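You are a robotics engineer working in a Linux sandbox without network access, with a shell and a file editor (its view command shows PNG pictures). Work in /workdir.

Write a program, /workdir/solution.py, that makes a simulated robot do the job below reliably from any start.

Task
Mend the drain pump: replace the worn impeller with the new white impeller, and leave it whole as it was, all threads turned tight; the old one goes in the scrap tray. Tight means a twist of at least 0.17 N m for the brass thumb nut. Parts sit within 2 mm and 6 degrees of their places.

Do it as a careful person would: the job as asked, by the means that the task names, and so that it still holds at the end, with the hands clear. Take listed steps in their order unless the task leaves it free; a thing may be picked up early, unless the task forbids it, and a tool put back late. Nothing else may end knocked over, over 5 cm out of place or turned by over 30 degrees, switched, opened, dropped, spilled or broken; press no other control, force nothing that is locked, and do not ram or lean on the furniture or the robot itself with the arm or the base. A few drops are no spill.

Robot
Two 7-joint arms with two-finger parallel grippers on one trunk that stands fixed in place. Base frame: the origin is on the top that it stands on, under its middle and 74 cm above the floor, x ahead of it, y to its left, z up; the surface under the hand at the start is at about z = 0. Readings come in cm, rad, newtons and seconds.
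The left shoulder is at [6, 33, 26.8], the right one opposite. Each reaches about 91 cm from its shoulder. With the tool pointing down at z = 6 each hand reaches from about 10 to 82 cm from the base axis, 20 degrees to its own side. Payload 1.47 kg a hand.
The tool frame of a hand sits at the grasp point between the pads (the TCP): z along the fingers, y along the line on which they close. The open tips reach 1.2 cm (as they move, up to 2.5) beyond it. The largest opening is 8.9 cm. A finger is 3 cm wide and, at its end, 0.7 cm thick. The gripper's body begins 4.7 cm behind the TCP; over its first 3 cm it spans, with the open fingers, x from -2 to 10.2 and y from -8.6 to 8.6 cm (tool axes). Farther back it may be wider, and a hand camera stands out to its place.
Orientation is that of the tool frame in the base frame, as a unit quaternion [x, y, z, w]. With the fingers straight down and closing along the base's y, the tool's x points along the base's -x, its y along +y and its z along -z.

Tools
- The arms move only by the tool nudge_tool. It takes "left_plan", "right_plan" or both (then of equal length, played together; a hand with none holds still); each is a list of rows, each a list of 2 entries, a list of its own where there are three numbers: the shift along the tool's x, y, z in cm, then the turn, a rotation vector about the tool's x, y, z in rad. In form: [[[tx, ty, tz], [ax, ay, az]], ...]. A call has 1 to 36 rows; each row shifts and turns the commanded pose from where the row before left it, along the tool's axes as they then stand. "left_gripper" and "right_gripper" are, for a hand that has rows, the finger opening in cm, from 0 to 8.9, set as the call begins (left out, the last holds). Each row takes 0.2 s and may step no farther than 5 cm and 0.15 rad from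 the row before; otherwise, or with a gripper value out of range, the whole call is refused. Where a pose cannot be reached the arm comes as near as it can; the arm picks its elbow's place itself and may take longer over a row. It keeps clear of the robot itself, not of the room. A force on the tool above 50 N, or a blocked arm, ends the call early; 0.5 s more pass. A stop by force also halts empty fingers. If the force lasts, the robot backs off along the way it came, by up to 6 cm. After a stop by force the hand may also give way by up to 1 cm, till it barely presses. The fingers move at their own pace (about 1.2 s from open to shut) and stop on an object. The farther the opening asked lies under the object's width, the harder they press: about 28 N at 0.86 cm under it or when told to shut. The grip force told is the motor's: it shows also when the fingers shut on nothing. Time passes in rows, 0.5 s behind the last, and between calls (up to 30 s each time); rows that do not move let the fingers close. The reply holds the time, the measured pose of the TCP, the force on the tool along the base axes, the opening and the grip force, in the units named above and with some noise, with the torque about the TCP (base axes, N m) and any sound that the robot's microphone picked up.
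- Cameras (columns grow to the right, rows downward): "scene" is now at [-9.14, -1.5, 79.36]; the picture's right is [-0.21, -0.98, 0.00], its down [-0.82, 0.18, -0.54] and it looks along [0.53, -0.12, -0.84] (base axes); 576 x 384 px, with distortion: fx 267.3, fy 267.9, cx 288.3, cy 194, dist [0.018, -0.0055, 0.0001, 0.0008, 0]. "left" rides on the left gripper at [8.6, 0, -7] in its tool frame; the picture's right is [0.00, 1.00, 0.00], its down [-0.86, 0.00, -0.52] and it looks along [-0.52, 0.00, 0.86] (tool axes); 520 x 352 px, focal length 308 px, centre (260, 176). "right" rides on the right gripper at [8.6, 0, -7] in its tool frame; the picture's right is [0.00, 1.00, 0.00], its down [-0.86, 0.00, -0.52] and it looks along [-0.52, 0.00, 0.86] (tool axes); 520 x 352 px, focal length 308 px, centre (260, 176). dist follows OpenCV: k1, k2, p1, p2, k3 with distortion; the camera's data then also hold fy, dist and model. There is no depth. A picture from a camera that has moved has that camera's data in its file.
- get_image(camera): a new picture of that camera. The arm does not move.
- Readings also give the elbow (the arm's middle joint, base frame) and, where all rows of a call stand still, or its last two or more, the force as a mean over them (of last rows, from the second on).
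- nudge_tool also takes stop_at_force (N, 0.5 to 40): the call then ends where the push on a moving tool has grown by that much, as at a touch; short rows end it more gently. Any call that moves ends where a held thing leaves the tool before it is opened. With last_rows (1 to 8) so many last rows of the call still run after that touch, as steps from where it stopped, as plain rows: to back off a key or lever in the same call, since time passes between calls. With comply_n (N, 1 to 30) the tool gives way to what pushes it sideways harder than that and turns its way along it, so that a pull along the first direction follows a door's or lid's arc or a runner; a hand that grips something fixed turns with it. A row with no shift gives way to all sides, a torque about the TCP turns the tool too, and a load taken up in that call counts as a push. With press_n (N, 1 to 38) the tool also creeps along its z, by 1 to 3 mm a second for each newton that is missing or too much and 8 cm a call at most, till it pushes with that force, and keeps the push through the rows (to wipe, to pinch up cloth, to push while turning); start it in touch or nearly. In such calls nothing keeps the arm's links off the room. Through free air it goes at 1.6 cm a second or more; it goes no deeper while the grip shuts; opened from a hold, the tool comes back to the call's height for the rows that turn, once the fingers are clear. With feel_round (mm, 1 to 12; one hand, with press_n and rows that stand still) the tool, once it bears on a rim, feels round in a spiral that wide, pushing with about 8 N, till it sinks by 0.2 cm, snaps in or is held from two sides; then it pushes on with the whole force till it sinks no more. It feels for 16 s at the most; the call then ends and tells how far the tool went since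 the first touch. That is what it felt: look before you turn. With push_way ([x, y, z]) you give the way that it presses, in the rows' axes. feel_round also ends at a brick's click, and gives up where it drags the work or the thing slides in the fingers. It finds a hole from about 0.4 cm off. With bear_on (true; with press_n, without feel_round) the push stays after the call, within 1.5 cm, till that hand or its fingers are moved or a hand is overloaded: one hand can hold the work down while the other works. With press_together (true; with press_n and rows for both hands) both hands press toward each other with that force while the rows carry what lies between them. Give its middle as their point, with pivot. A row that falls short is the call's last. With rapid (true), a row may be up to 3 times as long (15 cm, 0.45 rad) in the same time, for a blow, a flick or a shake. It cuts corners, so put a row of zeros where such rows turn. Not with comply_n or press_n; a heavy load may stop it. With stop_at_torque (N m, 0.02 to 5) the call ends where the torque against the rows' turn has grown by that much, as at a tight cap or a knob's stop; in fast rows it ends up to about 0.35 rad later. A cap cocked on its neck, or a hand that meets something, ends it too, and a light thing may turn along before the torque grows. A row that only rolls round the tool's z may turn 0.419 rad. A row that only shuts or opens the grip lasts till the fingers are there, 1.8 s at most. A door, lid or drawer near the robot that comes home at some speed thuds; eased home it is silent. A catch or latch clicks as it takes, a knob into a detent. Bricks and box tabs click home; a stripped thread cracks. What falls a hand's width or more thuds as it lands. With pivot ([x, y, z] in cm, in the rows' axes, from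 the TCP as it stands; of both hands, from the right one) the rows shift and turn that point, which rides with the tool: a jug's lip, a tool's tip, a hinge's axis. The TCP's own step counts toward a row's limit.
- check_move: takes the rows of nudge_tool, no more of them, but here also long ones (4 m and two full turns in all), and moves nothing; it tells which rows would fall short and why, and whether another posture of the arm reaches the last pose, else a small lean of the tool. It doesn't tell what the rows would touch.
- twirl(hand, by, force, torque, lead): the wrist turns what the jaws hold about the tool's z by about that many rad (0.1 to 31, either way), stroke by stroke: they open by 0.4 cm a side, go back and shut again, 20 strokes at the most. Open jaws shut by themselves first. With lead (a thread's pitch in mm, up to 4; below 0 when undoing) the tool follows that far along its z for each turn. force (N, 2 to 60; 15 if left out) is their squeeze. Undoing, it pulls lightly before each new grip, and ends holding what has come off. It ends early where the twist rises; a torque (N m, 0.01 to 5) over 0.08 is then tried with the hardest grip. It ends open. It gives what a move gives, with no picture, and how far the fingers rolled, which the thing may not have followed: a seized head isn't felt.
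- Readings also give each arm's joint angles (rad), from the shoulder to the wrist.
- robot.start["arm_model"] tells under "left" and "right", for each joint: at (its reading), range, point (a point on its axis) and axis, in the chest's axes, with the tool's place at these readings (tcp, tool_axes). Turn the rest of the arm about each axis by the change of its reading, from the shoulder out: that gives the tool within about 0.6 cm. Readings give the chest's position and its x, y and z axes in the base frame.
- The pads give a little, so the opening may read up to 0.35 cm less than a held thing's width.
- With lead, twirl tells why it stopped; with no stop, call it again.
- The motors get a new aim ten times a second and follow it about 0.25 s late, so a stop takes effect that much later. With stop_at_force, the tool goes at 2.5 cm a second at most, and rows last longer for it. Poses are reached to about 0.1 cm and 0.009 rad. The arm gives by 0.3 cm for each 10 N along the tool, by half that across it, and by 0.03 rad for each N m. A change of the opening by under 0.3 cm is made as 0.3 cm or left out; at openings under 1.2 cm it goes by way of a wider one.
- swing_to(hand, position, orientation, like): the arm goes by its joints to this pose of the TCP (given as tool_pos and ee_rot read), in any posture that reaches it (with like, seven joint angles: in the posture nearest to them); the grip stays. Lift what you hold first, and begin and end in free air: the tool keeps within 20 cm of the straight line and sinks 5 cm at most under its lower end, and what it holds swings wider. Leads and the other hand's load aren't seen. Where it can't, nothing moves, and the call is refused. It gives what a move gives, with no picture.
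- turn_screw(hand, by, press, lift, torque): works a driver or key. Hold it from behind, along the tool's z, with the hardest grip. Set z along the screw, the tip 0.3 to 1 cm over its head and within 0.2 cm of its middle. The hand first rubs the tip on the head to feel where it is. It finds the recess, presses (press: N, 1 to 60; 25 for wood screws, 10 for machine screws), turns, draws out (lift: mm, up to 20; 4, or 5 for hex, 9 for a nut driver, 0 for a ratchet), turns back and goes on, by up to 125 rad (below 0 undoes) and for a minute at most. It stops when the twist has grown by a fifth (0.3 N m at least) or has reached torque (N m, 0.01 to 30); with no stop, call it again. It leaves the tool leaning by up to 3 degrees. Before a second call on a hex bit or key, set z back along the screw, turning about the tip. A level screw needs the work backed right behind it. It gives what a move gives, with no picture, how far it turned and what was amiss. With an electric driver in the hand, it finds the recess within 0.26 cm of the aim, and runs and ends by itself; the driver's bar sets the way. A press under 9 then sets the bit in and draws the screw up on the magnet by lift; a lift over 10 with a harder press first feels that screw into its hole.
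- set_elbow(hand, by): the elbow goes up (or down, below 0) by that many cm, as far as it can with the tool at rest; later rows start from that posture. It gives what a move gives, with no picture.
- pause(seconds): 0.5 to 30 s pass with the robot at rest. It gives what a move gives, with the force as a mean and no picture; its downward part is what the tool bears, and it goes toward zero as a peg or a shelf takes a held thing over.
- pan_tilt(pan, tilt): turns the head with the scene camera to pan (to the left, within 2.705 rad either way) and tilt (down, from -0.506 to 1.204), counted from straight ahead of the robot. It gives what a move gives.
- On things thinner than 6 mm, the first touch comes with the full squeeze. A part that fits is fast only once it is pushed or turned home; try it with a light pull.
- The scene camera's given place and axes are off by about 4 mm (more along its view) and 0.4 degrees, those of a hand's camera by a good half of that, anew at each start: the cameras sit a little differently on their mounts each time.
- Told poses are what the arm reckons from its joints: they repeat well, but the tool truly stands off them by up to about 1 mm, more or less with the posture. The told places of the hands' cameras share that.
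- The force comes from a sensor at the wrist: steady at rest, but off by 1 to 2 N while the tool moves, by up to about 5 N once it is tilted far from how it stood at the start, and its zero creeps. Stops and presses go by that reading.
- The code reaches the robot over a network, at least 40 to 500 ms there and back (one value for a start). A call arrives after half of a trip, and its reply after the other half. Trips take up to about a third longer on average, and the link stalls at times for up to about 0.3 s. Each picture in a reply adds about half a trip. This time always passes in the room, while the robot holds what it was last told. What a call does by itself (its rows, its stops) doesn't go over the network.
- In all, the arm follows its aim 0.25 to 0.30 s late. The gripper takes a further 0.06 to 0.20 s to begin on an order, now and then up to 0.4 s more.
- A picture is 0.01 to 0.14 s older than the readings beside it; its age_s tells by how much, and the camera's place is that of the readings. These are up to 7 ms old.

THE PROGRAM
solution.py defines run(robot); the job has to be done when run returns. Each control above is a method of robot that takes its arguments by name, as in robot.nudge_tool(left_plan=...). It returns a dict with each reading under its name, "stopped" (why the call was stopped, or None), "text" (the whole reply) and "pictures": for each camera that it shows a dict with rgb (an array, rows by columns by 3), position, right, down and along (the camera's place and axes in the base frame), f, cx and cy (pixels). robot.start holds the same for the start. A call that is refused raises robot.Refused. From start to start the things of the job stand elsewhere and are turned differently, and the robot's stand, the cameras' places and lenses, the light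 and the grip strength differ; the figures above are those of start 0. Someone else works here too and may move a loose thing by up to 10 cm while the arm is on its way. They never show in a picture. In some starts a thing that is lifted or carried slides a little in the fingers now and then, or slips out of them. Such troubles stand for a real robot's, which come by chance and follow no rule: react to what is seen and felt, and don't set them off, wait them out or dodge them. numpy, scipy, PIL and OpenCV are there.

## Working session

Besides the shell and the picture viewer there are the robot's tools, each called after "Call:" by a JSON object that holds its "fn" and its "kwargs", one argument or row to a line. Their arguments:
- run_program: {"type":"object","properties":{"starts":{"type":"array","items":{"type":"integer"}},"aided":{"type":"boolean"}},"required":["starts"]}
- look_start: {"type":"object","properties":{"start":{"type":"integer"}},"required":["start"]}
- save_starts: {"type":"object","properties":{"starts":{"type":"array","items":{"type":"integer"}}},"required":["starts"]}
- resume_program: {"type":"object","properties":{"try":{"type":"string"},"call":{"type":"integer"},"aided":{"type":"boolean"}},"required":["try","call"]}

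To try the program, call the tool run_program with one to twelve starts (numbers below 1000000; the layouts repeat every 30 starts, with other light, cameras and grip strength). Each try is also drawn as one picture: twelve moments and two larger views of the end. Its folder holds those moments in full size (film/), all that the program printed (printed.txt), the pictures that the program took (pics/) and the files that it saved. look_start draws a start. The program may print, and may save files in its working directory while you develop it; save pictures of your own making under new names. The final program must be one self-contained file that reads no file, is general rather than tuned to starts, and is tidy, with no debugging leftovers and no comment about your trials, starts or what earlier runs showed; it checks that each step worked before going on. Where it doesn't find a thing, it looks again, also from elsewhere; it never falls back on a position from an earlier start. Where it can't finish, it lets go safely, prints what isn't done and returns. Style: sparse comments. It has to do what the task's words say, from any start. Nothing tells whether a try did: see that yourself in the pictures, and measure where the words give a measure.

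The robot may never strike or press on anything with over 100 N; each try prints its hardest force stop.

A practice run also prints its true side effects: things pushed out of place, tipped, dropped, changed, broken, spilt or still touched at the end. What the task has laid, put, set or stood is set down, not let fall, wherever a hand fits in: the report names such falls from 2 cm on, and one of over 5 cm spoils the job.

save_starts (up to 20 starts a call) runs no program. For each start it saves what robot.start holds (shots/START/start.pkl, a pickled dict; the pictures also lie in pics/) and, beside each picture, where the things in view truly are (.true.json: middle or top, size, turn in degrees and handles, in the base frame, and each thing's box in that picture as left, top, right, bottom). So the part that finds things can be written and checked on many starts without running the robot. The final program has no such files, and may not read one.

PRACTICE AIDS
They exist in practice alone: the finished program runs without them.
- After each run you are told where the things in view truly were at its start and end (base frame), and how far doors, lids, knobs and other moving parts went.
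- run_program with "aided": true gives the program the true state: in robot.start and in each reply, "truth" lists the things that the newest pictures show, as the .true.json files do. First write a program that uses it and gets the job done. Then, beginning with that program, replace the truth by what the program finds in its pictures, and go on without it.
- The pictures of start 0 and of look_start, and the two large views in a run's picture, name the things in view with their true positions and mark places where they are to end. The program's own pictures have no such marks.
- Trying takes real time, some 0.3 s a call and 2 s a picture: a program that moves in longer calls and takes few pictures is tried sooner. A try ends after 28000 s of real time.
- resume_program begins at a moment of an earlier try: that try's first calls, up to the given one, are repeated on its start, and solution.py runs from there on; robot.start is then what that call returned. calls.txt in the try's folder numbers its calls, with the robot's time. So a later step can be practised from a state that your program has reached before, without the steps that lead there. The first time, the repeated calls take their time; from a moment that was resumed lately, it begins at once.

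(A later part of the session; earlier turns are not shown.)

View /workdir/v/a.png

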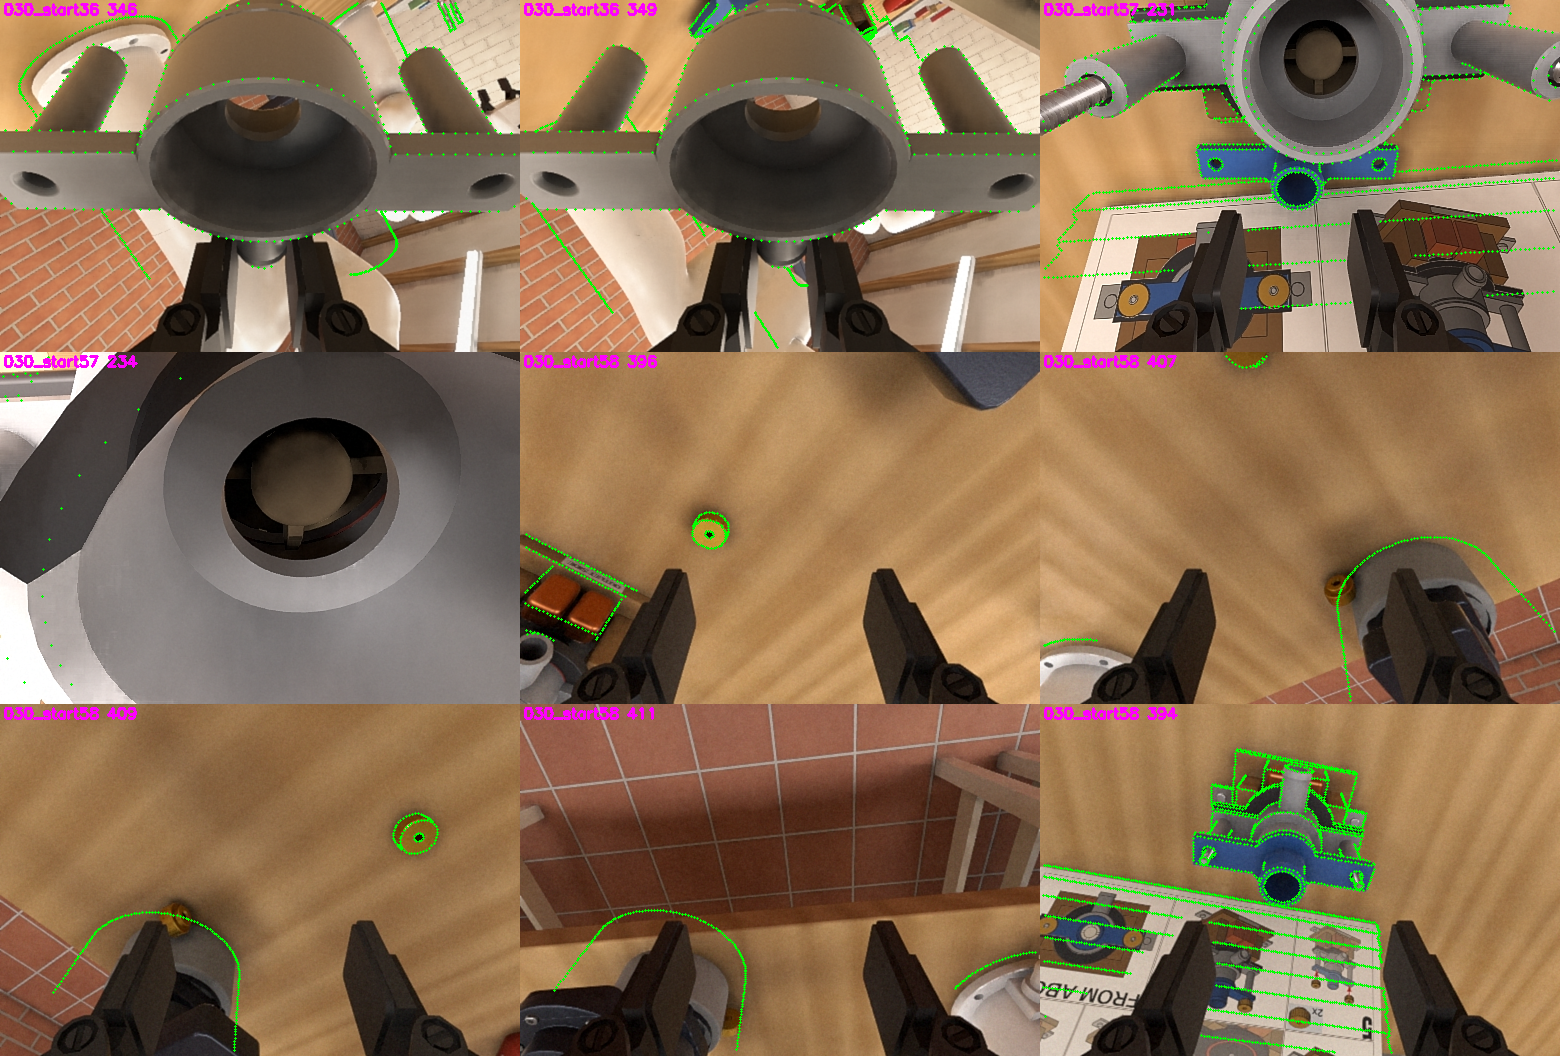

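```bash
cd /workdir; ls; wc -l src/*; cat build.sh; cat src/a_geometry.py
```

```text
__pycache__
build.sh
dev
old
pics
runs
shots
solution.py
src
start0
v
  289 src/a_geometry.py
  270 src/b_vision.py
  279 src/c_hand.py
  660 src/d_job.py
  102 src/z_debug.py
 1600 total
#!/bin/sh
cd /workdir; cat src/a_geometry.py src/b_vision.py src/c_hand.py src/d_job.py > solution.py
[ "$1" = clean ] || cat src/z_debug.py >> solution.py
python -m py_compile solution.py && wc -l solution.py
"""Replace the drain pump's worn impeller. Lengths are in cm, angles in rad, poses are 4 x 4 matrices."""
from collections import Counter
from functools import lru_cache

import cv2
import numpy as np
from numpy.linalg import inv, norm
from scipy.ndimage import binary_fill_holes
from scipy.spatial import cKDTree
from scipy.spatial.transform import Rotation

X, Y, Z = np.eye(3)
DOWN = np.diag([-1.0, 1.0, -1.0])
TURN = 2 * np.pi


class Mishap(Exception):
    """A step went wrong and may be tried again."""


# Poses

def rot(vector):
    return cv2.Rodrigues(np.asarray(vector, float))[0]


def rotvec(R):
    return Rotation.from_matrix(R).as_rotvec()


def swing(a, b):
    """The shortest turn that takes the direction a to b."""
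    axis = np.cross(a, b)
    return axis / (norm(axis) + 1e-9) * np.arctan2(norm(axis), a @ b)


def wrap(angle, period=TURN):
    return (angle + period / 2) % period - period / 2


def pose(p=(0, 0, 0), R=np.eye(3)):
    T = np.eye(4)
    T[:3, :3], T[:3, 3] = R, p
    return T


def upright(p, yaw=0.0):
    return pose(p, rot(Z * yaw))


def tool(p, yaw, lean=(0, 0, 0)):
    return pose(p, rot(Z * yaw) @ DOWN @ rot(lean))


def yaw_and_lean(T):
    q = Rotation.from_matrix(T[:3, :3] @ DOWN).as_quat()
    yaw = 2 * np.arctan2(q[2], q[3])
    return yaw, rotvec(DOWN @ rot(-Z * yaw) @ T[:3, :3])


def nudged(T, shift, turn=(0, 0, 0)):
    return pose(T[:3, 3] + shift, rot(turn) @ T[:3, :3])


def raised(T, dz):
    return nudged(T, Z * dz)


def backed(T, by):
    return T @ pose(-Z * by)


def difference(A, B):
    return B[:3, 3] - A[:3, 3], rotvec(B[:3, :3] @ A[:3, :3].T)


def distance(A, B):
    return norm(B[:3, 3] - A[:3, 3])


def tilt(T):
    return np.arccos(np.clip(T[2, 2], -1, 1))


def slant(T):
    """How far a tool leans from pointing straight down."""
    return np.pi - tilt(T)


def move(T, P):
    return np.asarray(P) @ T[:3, :3].T + T[:3, 3]


def between(A, B, step):
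    shift, turn = difference(A, B)
    n = int(max(norm(shift) / step, norm(turn) / min(0.14, step / 8))) + 1
    return [nudged(A, shift * i / n, turn * i / n) for i in range(1, n + 1)]


def sphere(n):
    """n directions, spread evenly."""
    z, angle = np.linspace(-1, 1, n), np.arange(n) * np.pi * (3 - np.sqrt(5))
    return np.c_[np.sqrt(1 - z * z) * np.cos(angle), np.sqrt(1 - z * z) * np.sin(angle), z]


# Shapes

SKIN = 0.01


def line(a, b, gap):
    length = norm(b - a)
    n = max(0, int(length / gap - 0.3))
    return a + (np.arange(n)[:, None] + 1) / (n + 1) * (b - a), np.tile((b - a) / length, (n, 1))


class Rod:
    """A solid cylinder from a to b; ends names the rims that show as edges."""

    def __init__(self, a, b, r, ends=(0, 1)):
        self.a, self.r, self.ends = np.array(a, float), r, ends
        self.h = norm(b - self.a)
        self.w = (b - self.a) / self.h
        self.u = np.cross(Y, self.w)
        self.v = np.cross(self.w, self.u)
        self.axes = np.c_[self.u, self.v, self.w]
        self.corners = np.vstack([self.rim(h, 24)[0] for h in (0, self.h)])

    def rim(self, h, n):
        t = (np.arange(n)[:, None] + 0.5) * TURN / n
        return (self.a + h * self.w + self.r * (np.cos(t) * self.u + np.sin(t) * self.v),
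                np.cos(t) * self.v - np.sin(t) * self.u)

    def edges(self, eye, gap):
        out = [self.rim(end * self.h, max(10, int(TURN * self.r / gap))) for end in self.ends]
        du, dv, _ = (eye - self.a) @ self.axes
        if np.hypot(du, dv) > 1.05 * self.r:
            for side in (-1, 1):
                t = np.arctan2(dv, du) + side * np.arccos(self.r / np.hypot(du, dv))
                p = self.a + self.r * (np.cos(t) * self.u + np.sin(t) * self.v)
                out.append(line(p, p + self.h * self.w, gap))
        return out

    def holds(self, P):
        q = (P - self.a) @ self.axes
        return (np.hypot(q[:, 0], q[:, 1]) < self.r + SKIN) & (abs(q[:, 2] - self.h / 2) < self.h / 2 + SKIN)

    def span(self, P, D):
        p, d = (P - self.a) @ self.axes, D @ self.axes
        a = (d[:, :2] ** 2).sum(1) + 1e-12
        b = (p[:, :2] * d[:, :2]).sum(1)
        root = np.sqrt(np.maximum(b * b - a * ((p[:, :2] ** 2).sum(1) - (self.r - SKIN) ** 2), 0))
        t = (np.array([[SKIN], [self.h - SKIN]]) - p[:, 2]) / (d[:, 2] + 1e-12)
        return np.maximum((-b - root) / a, t.min(0)), np.minimum((-b + root) / a, t.max(0))

    def surface(self, gap):
        heights = np.linspace(0, self.h, int(self.h / gap) + 2)
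        return np.vstack([self.rim(h, int(TURN * self.r / gap) + 6)[0] for h in heights])


class Box:
    """A solid box between two corners."""

    def __init__(self, a, b):
        self.lo, self.hi = np.minimum(a, b), np.maximum(a, b)
        self.corners = np.array([np.where([i & 1, i & 2, i & 4], self.hi, self.lo) for i in range(8)], float)

    def edges(self, eye, gap):
        return [line(self.corners[i], self.corners[i | b], gap) for i in range(8) for b in (1, 2, 4) if not i & b]

    def holds(self, P):
        return ((P > self.lo - SKIN) & (P < self.hi + SKIN)).all(1)

    def span(self, P, D):
        t = (np.array([self.lo + SKIN, self.hi - SKIN])[:, None] - P) / (D + 1e-12)
        return t.min(0).max(1), t.max(0).min(1)

    def surface(self, gap):
        P = np.stack(np.meshgrid(*[np.linspace(a, b, int((b - a) / gap) + 2) for a, b in zip(self.lo, self.hi)]), -1)
        return P[(np.isclose(P, self.lo) | np.isclose(P, self.hi)).any(-1)]


def post(r, z0, z1, y=0.0, ends=(0, 1)):
    return Rod((0, y, z0), (0, y, z1), r, ends)


def slab(x, y, z0, z1):
    return Box((-x / 2, -y / 2, z0), (x / 2, y / 2, z1))


def ring(r, z, y=0.0):
    return post(r, z, z + 1, y).rim(0, max(12, int(r * 32)))


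class Shape:
    """Solids with their origin at the foot, and further circles that show on them from above and from below."""

    def __init__(self, solids, rings=(), under=(), gap=0.25):
        self.solids, self.rings, self.under, self.gap = solids, rings, under, gap
        self.corners = np.vstack([s.corners for s in solids])
        self.cuts = np.cumsum([len(s.corners) for s in solids])[:-1]
        self.height = self.corners[:, 2].max()

    def surface(self, gap):
        return np.vstack([solid.surface(gap) for solid in self.solids])

    def holds(self, P):
        return any(solid.holds(P).any() for solid in self.solids)

    def hides(self, P, eye):
        out = np.zeros(len(P), bool)
        for solid in self.solids:
            t0, t1 = solid.span(P, eye - P)
            out |= np.minimum(t1, 1) > np.maximum(t0, 0) + 1e-5
        return out

    def depth(self, eye, D):
        spans = [solid.span(eye[None], D) for solid in self.solids]
        return np.min([np.where(t1 > np.maximum(t0, 0), t0, 999) for t0, t1 in spans], 0)

    def edges(self, eye):
        """Points on the edges that can be seen from the eye, and the edges' directions there."""
        pieces = [(*e, np.full(len(e[0]), k)) for k, s in enumerate(self.solids) for e in s.edges(eye, self.gap)]
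        pieces += [(*e, np.full(len(e[0]), -1)) for e in (self.rings if eye[2] > self.height / 2 else self.under)]
        P, D, owner = (np.concatenate(column) for column in zip(*pieces))
        seen = ~self.hides(P, eye)
        for k, solid in enumerate(self.solids):
            seen &= ~(solid.holds(P) & (owner != k) & (owner >= 0))
        return P[seen], D[seen]


STUDS = (5.4, -5.4)
STUD_TOP, SHAFT_TOP, PLATE_TOP, TRAY_FLOOR = 14.09, 8.5, 6.8, 0.35

NUT = Shape([post(0.78, 0, 0.47, ends=(0,)), post(1.25, 0.47, 1.44, ends=())],
            [ring(1.25, 0.47), ring(0.3, 1.5), ring(1.185, 1.5)],
            [ring(0.38, 0), ring(0.8, 0.36), ring(1.2, 0.38), ring(1.25, 1.42)], 0.15)
LID = Shape([post(1.73, 0, 0.64, ends=(0,)), post(2.38, 0.64, 1.37), slab(2.19, 12.98, 0.64, 1.37),
             post(1.43, 1.37, 4.4), post(1.55, 3.7, 4.2, ends=())],
            [ring(1.17, 4.4)] + [ring(0.46, 1.37, y) for y in STUDS])
HOUSING = Shape([post(2.9, 0, 2.91), post(2.2, 2.91, 5.17), slab(2.2, 13.0, 0, 0.64),
                 Rod((-2, 0, 1.42), (-5.87, 0, 1.42), 1.06, (1,)), Rod((-5.1, 0, 1.42), (-5.67, 0, 1.42), 1.14, ())]
                + [post(0.69, 0.64, 5.17, y) for y in STUDS],
                [ring(1.9, 5.17)] + [ring(0.38, 5.17, y) for y in STUDS])
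IMPELLER = Shape([post(2.1, 0, 0.23), post(0.73, 0.23, 2.22), slab(0.29, 4.18, 0.23, 1.58),
                  slab(4.18, 0.29, 0.23, 1.58)], (), [ring(0.36, 0)], 0.15)
PLATE = Shape([post(4.18, 6.17, PLATE_TOP), slab(2.88, 13.24, 6.17, PLATE_TOP),
               post(0.19, PLATE_TOP, SHAFT_TOP, ends=(1,))]
              + [post(0.278, PLATE_TOP, STUD_TOP, y, (1,)) for y in STUDS],
              [ring(2.51, PLATE_TOP), ring(2.87, PLATE_TOP)])
MOTOR = Shape([slab(9.94, 11.9, 0, 1.09), slab(2.23, 16.4, 0, 0.5), slab(5.86, 9.66, 1.09, 6.1),
               Box((-4.7, -2.8, 1.09), (0, 2.8, 5.0))])
TRAY = Shape([slab(10.0, 12.0, 0, TRAY_FLOOR)] + [Box((s * x, s * y, 0), (s * 5.2, s * 6.2, 2.8))
                                                  for s in (-1, 1) for x, y in ((4.7, -6.2), (-5.2, 5.7))])
LEAFLET = Shape([slab(19.3 * (1 - k / 12), 42.0, 26.5 * k / 12, 26.5 * (k + 1) / 12) for k in range(12)])
COLUMN = Shape([post(7.0, 0, 45.0)])

# In the pump's frame: the wall behind the bench, its shelf, and the space that a part fallen on the pump may take.
WALL = Shape([Box((44, -200, 0), (99, 200, 120))])
SHELF = Box((22, -14, 56), (60, -200, 120))
HEAP = Shape([post(7.0, 0, 19.0)])


def fingertip(opening):
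    """How far the tips reach beyond the TCP."""
    return np.sqrt(5.5 ** 2 - (opening / 2 - 0.9) ** 2) - 2.98


def fingers(opening):
    end, w = fingertip(opening), opening / 2
    return Shape([box for s in (-1, 1) for box in (
        Box((-1.6, s * (w - 0.03), end), (1.6, s * (w + 0.85), end - 2.0)),
        Box((-1.6, s * (w - 0.03), end - 1.5), (1.6, s * (w + 1.5), end - 6.0)),
        Box((-1.7, s * (w + 0.2), end - 3.9), (2.1, s * (w + 2.6), end - 7.0)),
        Box((-1.7, s * (w + 0.2), end - 4.9), (2.1, s * (w + 5.0), end - 8.0)))])


def gripper(opening):
    """The fingers, the gripper's body with its camera, and the wrist."""
    return Shape(fingers(opening).solids + [
        Box((-2.4, -5.1, -4.5), (2.9, 5.1, -8)), Box((-3.4, -4.8, -8), (3.4, 4.8, -15)),
        Box((-5.8, -1.8, -7.7), (-3, 1.8, -11.6)), Box((3, -1.5, -6), (10.7, 1.5, -12.5)),
        Box((-4, -4, -15), (4, 4, -30))])


@lru_cache(None)
def gripper_points(opening):
    return gripper(opening).surface(1.2)
```

```bash
cd /workdir; cat src/c_hand.py
```

```text
# Things and the room

PLAY = 1.2  # the fingers open this much wider than what they are to grip


class Thing:
    """colours are those that may show on it. pose is None while it is lost; last is where it was before."""

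    def __init__(self, name, shape, colours, place=None):
        self.name, self.shape, self.colours = name, shape, colours.split()
        self.pose, self.last, self.seated = place, None, False

    def lose(self, last):
        self.pose, self.last, self.seated = None, last[:3, 3], False


class Part(Thing):
    """A part of the pump: seat is its place in the pump's frame; it looks the same again after a turn by period.

    bands are where it can be gripped, each as middle, width and number of closing directions round its axis.
    The usual grip is on the first, from above, with the fingertips depth past it."""
    PAD_SPOTS = [(0, 1.2, 0), (0, 0.55, 0.2)] + [(s * x, depth, cost) for s in (-1, 1)
                                                 for x, depth, cost in ((0.7, 0.5, 0.5), (1.15, 0.35, 1.0))]
    LEANS = np.array([(x, y, 0) for x in np.arange(-2, 3) * 0.33 for y in np.arange(-21, 22) * 0.05])
    DIRECTIONS = cKDTree(sphere(4000))

    def __init__(self, name, shape, colours, seat, period, bands, depth):
        super().__init__(name, shape, colours)
        self.colour, self.seat, self.period, self.bands = self.colours[0], pose(seat), period, bands
        self.band, self.width, _ = bands[0]
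        self.reach, self.opening = self.band[2] - depth + fingertip(self.width), self.width + PLAY
        self.points = shape.surface(0.6)
        self.centre = self.points.mean(0)
        self.radius = norm(self.points - self.centre, axis=1).max()
        self.rests, self.rest_tilts = self.topple()

    def topple(self):
        """For each direction that may point down as the part is let go: the one that then ends up pointing down,
        and the greatest tilt at rest that it or its neighbours lead to."""
        D = self.DIRECTIONS.data
        heights, near = ((self.shape.corners - self.centre) @ D.T).max(0), self.DIRECTIONS.query(D, 19)[1]
        downhill = near[np.arange(len(D)), heights[near].argmin(1)]
        for _ in range(7):
            downhill = downhill[downhill]
        return D[downhill], np.arccos(-D[downhill, 2])[near].max(1)

    def settled(self, T):
        """The pose turned about the part's centre into the way it would come to rest."""
        down = T[:3, :3] @ self.rests[self.DIRECTIONS.query(-T[2, :3])[1]]
        return nudged(T @ pose(self.centre), 0 * Z, swing(down, -Z)) @ pose(-self.centre)

    def grips(self, T):
        """The usual grips, each as tool pose, width and cost."""
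        turns = 8 if self.shape is NUT else 4
        return [(T @ tool(Z * self.reach, TURN * k / turns), self.width, 0) for k in range(turns)]

    def pinches(self, T):
        """Grips for a part that has fallen over or stands in a tight place; dearer the less they can right it."""
        out = []
        for point, width, turns in self.bands:
            shut, opened = gripper(width + 0.3), gripper(width + PLAY)
            level = np.cross(T[:3, 2], Z)
            first = level / norm(level) if turns > 4 and norm(level) > 0.1 else T[:3, 1]
            for y in (rot(T[:3, 2] * TURN * k / turns) @ first for k in range(turns)):
                x = np.cross(Z, y)
                if abs(y[2]) > 0.55:
                    continue
                frame = pose(move(T, point), np.c_[x / norm(x), y, np.cross(x / norm(x), y)])
                for lean in np.arange(-7, 8) * 0.15:
                    for aside, depth, cost in self.PAD_SPOTS:
                        grip = frame @ pose(R=rot(Y * lean)) @ pose((aside, 0, depth - fingertip(width)))
                        held = inv(grip) @ T
                        if (move(grip, shut.corners)[:, 2].min() > 0.12
                                and not any(body.holds(move(held, self.points)) for body in (shut, opened))):
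                            out.append((grip, width, cost + self.stance(held, width)[0]))
        return out

    def stance(self, held, width):
        """How to put the held part down so that it ends nearest to upright: cost, the tool's lean and its height."""
        leans = np.vstack([swing(-held[:3, 2], Z), self.LEANS])
        down = Rotation.from_rotvec(leans).inv().apply(Z)
        own = down @ held[:3, :3]
        tips, body = (s.corners @ down.T for s in (fingers(width), gripper(width + PLAY)))
        foot = (move(held, self.shape.corners) @ down.T).max(0)
        height = np.maximum(foot, tips.max(0))
        fall = height - down @ move(held, self.centre) - self.centre[2]
        cost = (4 * self.rest_tilts[self.DIRECTIONS.query(own)[1]] + 2 * np.arccos(np.clip(-own[:, 2], -1, 1))
                + 2 * (height - foot) + 0.7 * np.maximum(fall, 0) + 0.5 * norm(leans, axis=1) ** 2
                + 50 * (body[len(tips):].max(0) > height - 0.8))
        best = cost.argmin()
        return cost[best], leans[best], height[best]


class Room:
    """A map of heights over the table, widened and raised by margins."""
    CELL, CORNER, SIZE = 0.25, np.array([-20.0, -85.0]), (680, 440)

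    def __init__(self, items, around, above):
        self.top = np.zeros(self.SIZE, np.float32)
        solids = [move(T, solid.corners) for shape, T in items for solid in shape.solids]
        for P in sorted(solids, key=lambda P: P[:, 2].max()):
            cv2.fillConvexPoly(self.top, cv2.convexHull(self.cells(P)), float(P[:, 2].max() + above))
        n = 2 * int(round(around / self.CELL)) + 1
        self.top = cv2.dilate(self.top, cv2.getStructuringElement(cv2.MORPH_ELLIPSE, (n, n)))

    def cells(self, P):
        cells = np.round((P[:, :2] - self.CORNER) / self.CELL)
        return np.clip(cells, 0, np.array(self.SIZE[::-1]) - 1).astype(np.int32)

    def ground(self):
        """The map's cells as points."""
        row, column = np.indices(self.SIZE)
        return np.dstack([self.CORNER[0] + column * self.CELL, self.CORNER[1] + row * self.CELL, self.top])

    def clearance(self, P, floor=0.0):
        column, row = self.cells(P).T
        return (P[:, 2] - np.maximum(self.top[row, column], floor)).min()


# An arm

class Hand:
    """aim is the pose last commanded, pose the one measured; pump is the pump's pose as this arm reckons it.

    held is the load's pose in the tool frame; sure tells whether the last look bore it out."""

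    def __init__(self, robot, name):
        self.robot, self.name = robot, name
        self.side = 1 if name == 'left' else -1
        self.base = np.array([6.0, 33.0 * self.side])
        self.pump = self.load = self.held = None
        self.sure = False
        self.read(robot.start)
        self.resync()
        self.mount = inv(self.pose) @ View(robot.start['pictures'][name]).camera

    def read(self, reply):
        self.pose = pose(reply[self.name + '_tool_pos'], Rotation.from_quat(reply[self.name + '_ee_rot']).as_matrix())
        self.width = reply[self.name + '_gripper_width']
        self.squeezing = reply[self.name + '_grasp_force'] > 5
        self.joints = reply[self.name + '_joint angles']

    def resync(self):
        self.aim, self.samples = self.pose, 0

    def call(self, control, **arguments):
        reply = getattr(self.robot, control)(**arguments)
        self.read(reply)
        stopped = reply['stopped'] or ''
        if stopped or control != 'nudge_tool' or 'press_n' in arguments:
            self.resync()
        if self.load and ('left the tool' in stopped or self.width < 1.0):
            part, self.load = self.load, None
            part.lose(self.pose)
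            self.resync()
            raise Mishap(f'the {part.name} slipped out of the fingers')
        return stopped

    def rows(self, path):
        steps = [inv(A) @ B for A, B in zip([self.aim, *path], path)]
        return [[step[:3, 3].tolist(), rotvec(step[:3, :3]).tolist()] for step in steps]

    def follow(self, path, opening=None, **options):
        if opening is not None:
            options[self.name + '_gripper'] = float(opening)
        for first in range(0, len(path), 36):
            piece = path[first:first + 36]
            rows, self.aim = self.rows(piece), piece[-1]
            stopped = self.call('nudge_tool', **{self.name + '_plan': rows}, **options)
            if stopped:
                return stopped
        return ''

    def glide(self, path, opening=None):
        """Follow a path through free air. Its end shows where the commanded pose truly stands."""
        stopped = self.follow(path, opening)
        shift, turn = difference(self.aim, self.pose)
        if stopped or norm(shift) > 2.5 or norm(turn) > 0.2:
            self.resync()
            raise Mishap(f'the {self.name} arm did not get to its goal')
        self.samples = min(self.samples + 1, 5) if norm(shift) < 0.2 else 1
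        self.aim = nudged(self.aim, shift / self.samples, turn / self.samples)

    def raise_elbow(self):
        """An elbow that hangs to one side winds the shoulder up to its limit as the arm stretches."""
        if abs(np.sin(self.joints[1]) * np.sin(self.joints[2])) > 0.25 and slant(self.pose) < 0.3:
            self.call('set_elbow', hand=self.name, by=20)

    def go(self, T, step=2.0, opening=None):
        self.glide(between(self.aim, T, step), opening)

    def touch(self, T, force, step=0.4):
        """Move towards T and tell whether a push of that force ended the move."""
        return bool(self.follow(between(self.aim, T, step), stop_at_force=force))

    def press(self, force, seconds, **options):
        self.follow([self.aim] * int(seconds / 0.2), press_n=force, **options)

    def grip(self, opening):
        self.follow([self.aim], opening)

    def release(self):
        part, self.load = self.load, None
        part.pose = self.pose @ self.held
        self.grip(self.width + PLAY)

    def look(self):
        view = View(self.robot.get_image(camera=self.name)['pictures'][self.name])
        view.tool, view.camera = self.pose, self.pose @ self.mount
        view.screens = [(fingers(self.width), self.pose)]
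        return view

    def bulk(self, opening=None):
        """Points on the gripper and its load, in the tool frame."""
        points = gripper_points(round(max(self.width, opening or 0), 1))
        return np.vstack([points, move(self.held, self.load.points)]) if self.load else points

    def polar(self, T):
        dx, dy = T[:2, 3] - self.base
        return np.hypot(dx, dy), np.arctan2(dy, dx)

    def roll(self, T):
        """The wrist's roll at that pose, counted from one end of its range."""
        return self.side * (yaw_and_lean(T)[0] - self.polar(T)[1]) % TURN

    def strain(self, T):
        """0 for a pose that the arm takes with ease, 1 at the limits of its reach or wrist."""
        wrist, roll = backed(T, 24), self.roll(T)
        radius, to_other_arm = self.polar(wrist)[0], norm(wrist[:2, 3] - self.base * [1, -1])
        return max(0, (30 - radius) / 10, (radius - 60) / 15, (29 - to_other_arm) / 6,
                   (0.9 - roll) / 0.6, (roll - 4.8) / 0.8)

    def state(self, T):
        """A pose as radius and bearing from the arm's base, height, yaw within the wrist's range, and lean."""
        radius, bearing = self.polar(T)
        return np.r_[radius, bearing, T[2, 3], bearing + self.side * self.roll(T), yaw_and_lean(T)[1]]

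    def poses(self, states):
        return [tool([*self.base + s[0] * np.array([np.cos(s[1]), np.sin(s[1])]), s[2]], s[3], s[4:]) for s in states]

    @staticmethod
    def through(stops):
        states = [stops[0]]
        for a, b in zip(stops, stops[1:]):
            d = b - a
            steps = max(norm([d[0], max(a[0], b[0]) * d[1], d[2]]) / 3.5, (abs(d[3]) + norm(d[4:])) / 0.13)
            states += list(np.linspace(a, b, int(np.ceil(steps - 0.01)) + 1)[1:])
        return np.array(states)

    def route(self, T, rooms=(), pump=None, opening=None, floor=6.0):
        """Round the arm's base to T, out from under the shelf, over the first of the rooms that needs no detour."""
        a, b = self.state(self.aim), self.state(T)
        wound = self.side * (self.joints[6] + np.pi - self.joints[0] - self.joints[2])
        a[3] = wound + wrap(a[3] - wound)
        if not rooms or norm((T - self.aim)[:2, 3]) < 1.5 and norm(b[3:] - a[3:]) < 0.3:
            return self.poses(self.through([a, b])[1:]) or [T]
        bulk, options = self.bulk(opening), []
        wrist = bulk[bulk[:, 2] < -29]
        for radius, share in [(99, 0)] + [(r, s) for r in (44, 37, 30) for s in (0, 0.2, 0.4)]:
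            stops = a + np.outer([0, share, 1 - share, 1], b - a)
            stops[1:3, 0] = np.minimum(stops[1:3, 0], radius)
            states = self.through(stops)
            clouds = [move(A, bulk) for A in self.poses(states)]
            apart = np.maximum(abs(np.subtract.outer(*[np.arange(len(states))] * 2)) - 1, 0)
            for rank, room in enumerate(rooms):
                least = states[:, 2] - [room.clearance(P, floor) for P in clouds]
                lifted = states.copy()
                lifted[:, 2] = np.maximum(states[:, 2], (least - 2.5 * apart).max(1))
                path = self.poses(self.through([a, *lifted, b])[1:])
                overhung = sum(SHELF.holds(move(inv(pump) @ A, wrist)).any() for A in path)
                options.append((len(path) + 6 * rank + 30 * overhung, path))
        return min(options, key=lambda option: option[0])[1]

    def can_follow(self, path):
        coarse = [path[i] for i in np.unique(np.linspace(0, len(path) - 1, 30).astype(int))]
        reply = self.robot.check_move(**{self.name + '_plan': self.rows(coarse)})
        return reply['text'].startswith('every row is in reach')
```

```bash
cd /workdir; sed -n 1,340p src/d_job.py
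```

```text
# The job

LEVEL = np.array([0.5, 0.5, 0.02, 0.002, 0.002, 0.15])
MOUNTED = np.array([0.15, 0.15, 0.2, 0.03, 0.03, 0.1])
THREADED = np.array([0.02, 0.02, 0.3, 0.002, 0.002, 0.001])
RESTING = np.array([0.3, 0.3, 0.02, 0.005, 0.005, 0.15])
ANYHOW = np.array([0.3, 0.3, 0.3, 0.1, 0.1, 0.1])
GOOD_FIT = 0.38


class Workshop:
    """What is where, how the arms get about, and how things are found."""

    def __init__(self, robot):
        self.robot = robot
        self.hands = [Hand(robot, 'left'), Hand(robot, 'right')]
        self.hand = self.table = self.bench = None
        self.repeats, self.dice = 0, np.random.default_rng(0)
        self.nuts = [Part(f'{side} thumb nut', NUT, 'brass brown white', (0, y, 12.8), 0,
                          [(Z * 0.95, 2.5, 12), (Z * 0.75, 2.5, 12)], 0.64)
                     for side, y in zip(('first', 'second'), STUDS)]
        self.lid = Part('lid', LID, 'blue', Z * 11.4, np.pi, [(Z * 3.95, 3.05, 12), (Z * 1.0, 4.76, 4)], 2.1)
        self.housing = Part('housing', HOUSING, 'pale white brown', Z * PLATE_TOP, TURN,
                            [(Z * 4.3, 4.4, 12), (np.array([-4.6, 0, 1.42]), 2.2, 2)], 0.65)
        self.worn, self.new = (Part(name, IMPELLER, colours, Z * PLATE_TOP, np.pi / 2,
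                                    [(Z * 0.9, 4.2, 4), (Z * 0.12, 4.2, 12)], 0.65)
                               for name, colours in (('worn impeller', 'brown'), ('white impeller', 'white pale brown')))
        self.parts = [*self.nuts, self.lid, self.housing, self.worn, self.new]
        for part in self.parts:
            part.seated = part is not self.new
        self.plate, self.motor = Thing('pump', PLATE, 'pale'), Thing('motor', MOTOR, 'brown brass white pale')
        self.tray, self.leaflet = Thing('scrap tray', TRAY, 'red'), Thing('leaflet', LEAFLET, ' '.join(COLOURS))
        self.columns = [(COLUMN, pose((x, y, 0))) for x, y in [(-2, 0), *(hand.base for hand in self.hands)]]
        self.things = [*self.parts, self.plate, self.motor, self.tray, self.leaflet]

    # What is where

    def standing(self, *leaving):
        held = [hand.load for hand in self.hands]
        return [t for t in self.things if t.pose is not None and t not in (*leaving, *held)]

    def items(self, *leaving):
        return [(t.shape, t.pose) for t in self.standing(*leaving)]

    def missing(self):
        return any(part.pose is None for part in self.parts)

    def room(self, margin, *leaving):
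        items = self.items(*leaving) + self.columns
        if self.plate.pose is not None:
            items += [(shape, self.plate.pose) for shape in [WALL] + [HEAP] * self.missing()]
        return Room(items, margin, margin / 2)

    def pump_parts(self):
        return [self.plate, self.motor, *(part for part in self.parts if part.seated)]

    def place_pump(self, T):
        self.plate.pose = self.motor.pose = T
        for part in self.parts:
            if part.seated:
                part.pose = T @ part.seat

    def pump_outlines(self, views):
        """The pump as it is now assembled, in the form that adjust takes."""
        shown = [t for t in self.pump_parts() if t is not self.motor and not (t.shape is IMPELLER and self.housing.seated)]
        return [(view, t.shape, t.pose, [(o.shape, o.pose) for o in shown if o is not t])
                for view in views for t in shown]

    # Moving about

    def route(self, T, opening=None, hand=None):
        pump = pose(X * 20) if self.plate.pose is None else self.plate.pose
        rooms = [self.room(margin) for margin in (3.0, 1.5, 0.25)]
        return (hand or self.hand).route(T, rooms, pump, opening, 10.0 if self.missing() else 6.0)

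    def travel(self, T, opening=None, hand=None):
        hand = hand or self.hand
        hand.raise_elbow()
        hand.glide(self.route(T, opening, hand), opening)

    def stand_aside(self, hand):
        aside = tool((22, 64 * hand.side, 38), 2.2 * hand.side)
        if distance(hand.pose, aside) > 3:
            self.travel(aside, hand=hand)

    def use(self, hand):
        if hand is not self.hand:
            if self.hand:
                self.stand_aside(self.hand)
            self.hand = hand
        if hand.pump is None:
            self.calibrate()
        self.place_pump(hand.pump)

    def jitter(self):
        """Noise for the costs of choices, so that a step which keeps failing is tried in other ways."""
        return self.repeats * self.dice.random()

    def hands_for(self, *poses):
        """Both hands, the one first that reaches all the poses more easily."""
        def effort(hand):
            radii = np.array([hand.polar(T)[0] for T in poses])
            to_other_arm = min(norm(T[:2, 3] - hand.base * [1, -1]) for T in poses)
            return (max(0, 25 - radii.min(), radii.max() - 66, 29 - to_other_arm) * 10
                    + (hand is not self.hand) * 20 + abs(radii[0] - 45) + 30 * self.jitter())
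        return sorted(self.hands, key=effort)

    def ranked(self, grips, leaving, hand):
        """Of the grips (tool pose, width, cost), those that leave the arm room; the cheapest first."""
        rooms = [self.room(margin, *leaving) for margin in (0.25, 1.25, 3.0)]
        on_bench, wrist = Room(self.items() + [(WALL, self.plate.pose)], 2.0, 0), sphere(150) * 12 - Z * 31
        out = []
        for T, width, cost in grips:
            strain = hand.strain(T)
            if strain > 1 or slant(T) > 0.4 and on_bench.clearance(move(T, wrist)) < 0:
                continue
            points = gripper_points(width + PLAY)
            P = move(T, np.vstack([points, points - Z * 3, points - Z * 6]))
            if rooms[0].clearance(P) > -0.05:
                cost += 2 * (rooms[1].clearance(P) < -0.05) + (rooms[2].clearance(P) < -0.05)
                cost += 3 * strain ** 2 + 2 * slant(T) ** 2 + 0.15 * abs(hand.roll(T) - hand.roll(hand.aim))
                out.append((T, width, cost + self.jitter()))
        return sorted(out, key=lambda grip: grip[2])

    # Looking

    def overview(self, pan=0.0, tilt_down=1.0):
        for hand in self.hands:
            self.stand_aside(hand)
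        self.robot.pan_tilt(pan=pan, tilt=tilt_down)
        return View(self.robot.get_image(camera='scene')['pictures']['scene'])

    def circle(self, point, height):
        """Views of the point from four sides, from about that height over it."""
        hand, room, views = self.hand, self.room(2.0), []
        rolls = np.array([0.6, 2.1, 3.6, 5.1])
        for roll in rolls if hand.roll(hand.aim) < np.pi else rolls[::-1]:
            options = []
            for shift in np.mgrid[-21:22:3, -21:22:3].reshape(2, -1).T:
                p = point + [*shift, height]
                T = tool(p, hand.polar(pose(p))[1] + hand.side * roll)
                T = raised(T, max(0, -room.clearance(move(T, hand.bulk(7.0)))))
                seen = move(inv(T @ hand.mount), point)
                off_axis = max(0, np.arccos(seen[2] / norm(seen)) - 0.4)
                cost = norm(shift) + 0.7 * T[2, 3] + 30 * hand.strain(T) ** 2 + 40 * off_axis
                options.append((cost + 3 * self.jitter(), T))
            self.travel(min(options, key=lambda option: option[0])[1], 7.0)
            views.append(hand.look())
        return views

    def survey(self):
        for pan, tilt_down in ((0.0, 1.0), (0.35, 0.9), (-0.35, 0.9), (0.0, 1.2)):
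            view = self.table = self.overview(pan, tilt_down)
            self.bench = hulls(blobs(view.mask('wood'))[:1], view.size)
            for _, T in match_blobs(view, LID, view.mask('blue'), self.bench, self.lid.seat[2, 3], 0.35):
                if norm(T[:2, 3]) < 70 and self.find_pump(view, T @ inv(self.lid.seat)):
                    return
        raise Mishap('the pump was not found')

    def find_pump(self, view, T):
        """Take T as a guess at the pump's pose, note what stands around it, and check it from close by."""
        self.place_pump(T)
        free = shrunk(self.bench, 2) & view.unhidden([(t.shape, t.pose) for t in self.pump_parts()])
        boards = match_blobs(view, LEAFLET, ~view.mask('wood'), free, least=0.7)
        self.leaflet.pose = next((A for _, A in boards if A[0, 3] > 30), None)
        self.tray.pose = self.tray_in(view)
        try:
            self.use(self.hands_for(T)[0])
        except Mishap:
            return False
        return True

    def calibrate(self):
        """Fit the pump's pose and the camera's place on the hand to views from four sides."""
        hand = self.hand
        views = self.circle(move(self.plate.pose, Z * 11), 12.0)
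        guesses, mount, fits = [self.plate.pose], hand.mount, []
        if not any(other.pump is not None for other in self.hands):
            lids = [match_blobs(view, LID, view.mask('blue'), view.unhidden(), self.lid.seat[2, 3], 0.35)[:1]
                    for view in views]
            guesses = [T @ inv(self.lid.seat) @ upright(0 * Z, yaw)
                       for _, T in sorted(sum(lids, []), key=lambda f: -f[0])[:2] for yaw in (0, np.pi)]

        def scene(x, guess):
            self.place_pump(nudged(guess, x[:3], Z * x[3]))
            for view in views:
                view.camera = view.tool @ mount @ pose(x[4:7], rot(x[7:]))
            return self.pump_outlines(views)

        for guess in guesses:
            spread = [1, 1, 0.05, 0.1, 0.3, 0.3, 0.3, 0.008, 0.008, 0.008]
            x, score = adjust(lambda x: scene(x, guess), spread, (18, 8, 4, 3, 2, 1.5, 1.5))
            outlet = [view.share('pale', shape, T, others) for view, shape, T, others in scene(x, guess)
                      if shape is HOUSING]
            fits.append((score + 0.25 * sum(outlet), score, x, guess))
        _, score, x, guess = max(fits, key=lambda fit: fit[0], default=(0, 0, None, None))
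        if score < 0.45:
            raise Mishap('the pump was not seen where it was expected')
        scene(x, guess)
        hand.pump, hand.mount = self.plate.pose, mount @ pose(x[4:7], rot(x[7:]))

    def searches(self, thing):
        """Sets of views: round the thing's last known place, from the head, then all over the bench."""
        x, y = self.plate.pose[:2, 3]
        spots = [None, (x + 5, y), (22, 12), (22, -12), (x + 12, 38), (x + 12, -38), None]
        for spot in spots if thing.last is None else [thing.last[:2], *spots]:
            if spot is None:
                yield [self.overview()]
            else:
                self.use(self.hands_for(pose([*spot, 0]))[0])
                yield self.circle(np.array([*spot, 0]), 25.0)

    def tray_in(self, view):
        trays = match_blobs(view, TRAY, view.mask('red'), view.unhidden(self.items(self.tray)), least=0.62)
        return next((T for _, T in trays if self.table.sample(self.bench, T[:3, 3])), None)

    def find_tray(self):
        for views in self.searches(self.tray):
            for view in views:
                self.tray.pose = self.tray_in(view)
                if self.tray.pose is not None:
                    return
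        raise Mishap('the scrap tray was not found')

    def unexplained(self, view, part):
        """The pixels of the part's colour that no known thing accounts for, and those that one does."""
        mask = view.mask(part.colour)
        alike = [(t.shape, t.pose) for t in self.standing(part) if part.colour in t.colours]
        known = ~view.unhidden(alike, 3)
        if part.colour not in self.plate.colours:
            tops = [(t.shape, t.pose) for t in self.pump_parts() if part.colour not in t.colours]
            known &= ~view.silhouette(*tops) | ~view.unhidden([item for item in alike if item[0] is not MOTOR], 3)
        return mask & ~known, mask & known

    def clues(self, part, views):
        """Points on or over the bench at which the views show something like the part; the likeliest first."""
        P = Room(self.items(part, self.leaflet), 0, 0).ground()[::2, ::2]
        on_bench = self.table.sample(self.bench, P * [1, 1, 0])
        on_bench &= (P[..., 0] > 0) & (move(inv(self.plate.pose), P)[..., 0] < WALL.corners[0, 0] - 2)
        on_bench &= np.min([norm(P[..., :2] - T[:2, 3], axis=2) for _, T in self.columns], 0) > 8
        if self.leaflet.pose is not None:
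            on_bench &= Room([(LEAFLET, self.leaflet.pose)], min(part.radius, 2.0), 0).top[::2, ::2] == 0
        P = P + Z * part.centre[2]
        votes = np.mean([view.sample(view.specks(self.unexplained(view, part)[0], part.radius), P) for view in views], 0)
        size = min(part.radius, 3.5)
        votes, out = (blur(votes, size) - blur(votes, 3 * size)) * on_bench, []
        while votes.max() > 0.1 and len(out) < 4:
            out.append(P.reshape(-1, 3)[votes.argmax()])
            votes[norm((P - out[-1])[..., :2], axis=2) < part.radius + 1] = 0
        return out

    def find(self, part):
        tried = []
        for wide in self.searches(part):
            for clue in self.clues(part, wide)[:3]:
                if all(norm(clue - other) > 2.5 for other in tried):
                    tried.append(clue)
                    self.use(self.hands_for(pose(clue))[0])
                    views = self.circle(clue, 12.0)
                    seeds = [seed for seed in self.clues(part, views) if norm((seed - clue)[:2]) < 8]
                    if any(self.identify(part, views, seed) for seed in seeds[:2]):
                        return
        raise Mishap(f'the {part.name} was not found')

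    def identify(self, part, views, seed):
        """Work out how the part lies at the seed, if that is what shows there."""
        others, evidence, fits = self.items(part), [], []
        taller = [(Shape([solid]), T) for shape, T in others for solid in shape.solids
                  if move(T, solid.corners)[:, 2].max() > seed[2]]
        for view in views:
            blob, doubtful = self.unexplained(view, part)
            free = view.unhidden(taller) & ~doubtful
            near = view.silhouette((Shape([post(part.radius + 0.7, -part.radius, part.radius)]), pose(seed)))
            evidence.append((view, blob & free & near, free))
        if sum(np.count_nonzero(blob) > 60 for _, blob, _ in evidence) < 2:
            return False
        room, seat = Room(others, 0, 0), self.plate.pose @ part.seat

        def gap(T):
            P = move(T, part.shape.corners)
            return min(P[:, 2].min(), room.clearance(P), key=abs)

        loose = match_freely(part, seed, evidence)
        resting = [raised(T, -gap(T)) for T in map(part.settled, loose) if abs(gap(T)) < 1.0]
        seated = [seat] if distance(seat, pose(seed)) < 6 else []
        for guesses, spread, bonus in ((loose, ANYHOW, 0), (resting, RESTING, 0.06), (seated, MOUNTED, 0.06)):
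            for guess in guesses:
                T, score = refine(views, part.shape, guess, spread, others)
                match = overlap(part.shape, T, evidence)
                if score > GOOD_FIT and match > 0.45:
                    sunk = np.clip(-move(T, part.points)[:, 2].min(), 0, 1)
                    fits.append((score + 0.5 * match + bonus - 0.5 * sunk, T))
        if not fits:
            return False
        T = max(fits, key=lambda fit: fit[0])[1]
        if tilt(T) < 0.08:
            T = upright(T[:3, 3], rotvec(T[:3, :3])[2])
        lowest = move(T, part.shape.corners)[:, 2].min()
        part.pose = raised(T, -lowest) if lowest < 0.2 else T
        shift = difference(seat, T)[0]
        part.seated = bool(tilt(T) < 0.15 and norm(shift[:2]) < 0.3 and shift[2] < (1.0 if part.shape is NUT else 0.3))
        return True

    def recognise(self, part):
        """Look at the part from close by and bring its pose up to date; it is lost if it is not there."""
        view, others, guesses, spread = self.hand.look(), self.items(part), [part.pose], LEVEL
        if part.seated and part.shape is NUT:
            guesses, spread = [raised(self.plate.pose @ part.seat, up) for up in (0, 0.35, 0.7)], THREADED
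        T, score = max((refine([view], part.shape, guess, spread, others) for guess in guesses), key=lambda fit: fit[1])
        if score < GOOD_FIT * 0.9 or all(view.share(colour, part.shape, T, others) < 0.3 for colour in part.colours):
            part.lose(part.pose)
            raise Mishap(f'the {part.name} is not where it was')
        part.pose = T


class Job(Workshop):
    """The handling of the parts."""

    def steps(self):
        steps = [('find the pump', self.survey), ('find the white impeller', lambda: self.find(self.new))]
        for part in (*self.nuts, self.lid, self.housing):
            steps.append((f'take off the {part.name}', lambda part=part: self.transfer(part, self.park)))
        steps.append(('put the worn impeller in the scrap tray', lambda: self.transfer(self.worn, self.scrap)))
        for part in (self.new, self.housing, self.lid, *self.nuts):
            steps.append((f'fit the {part.name}', lambda part=part: self.transfer(part, self.fit)))
        return steps

    def attempt(self, step):
        """Do the step, again after each mishap until one keeps coming back."""
        mishaps, self.repeats = Counter(), 0
        while True:
            try:
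                if mishaps:
                    self.back_off()
                return step()
            except Mishap as mishap:
                self.repeats = mishaps[str(mishap)]
                mishaps[str(mishap)] += 1
                if self.repeats >= (2 if 'not found' in str(mishap) else 7):
```

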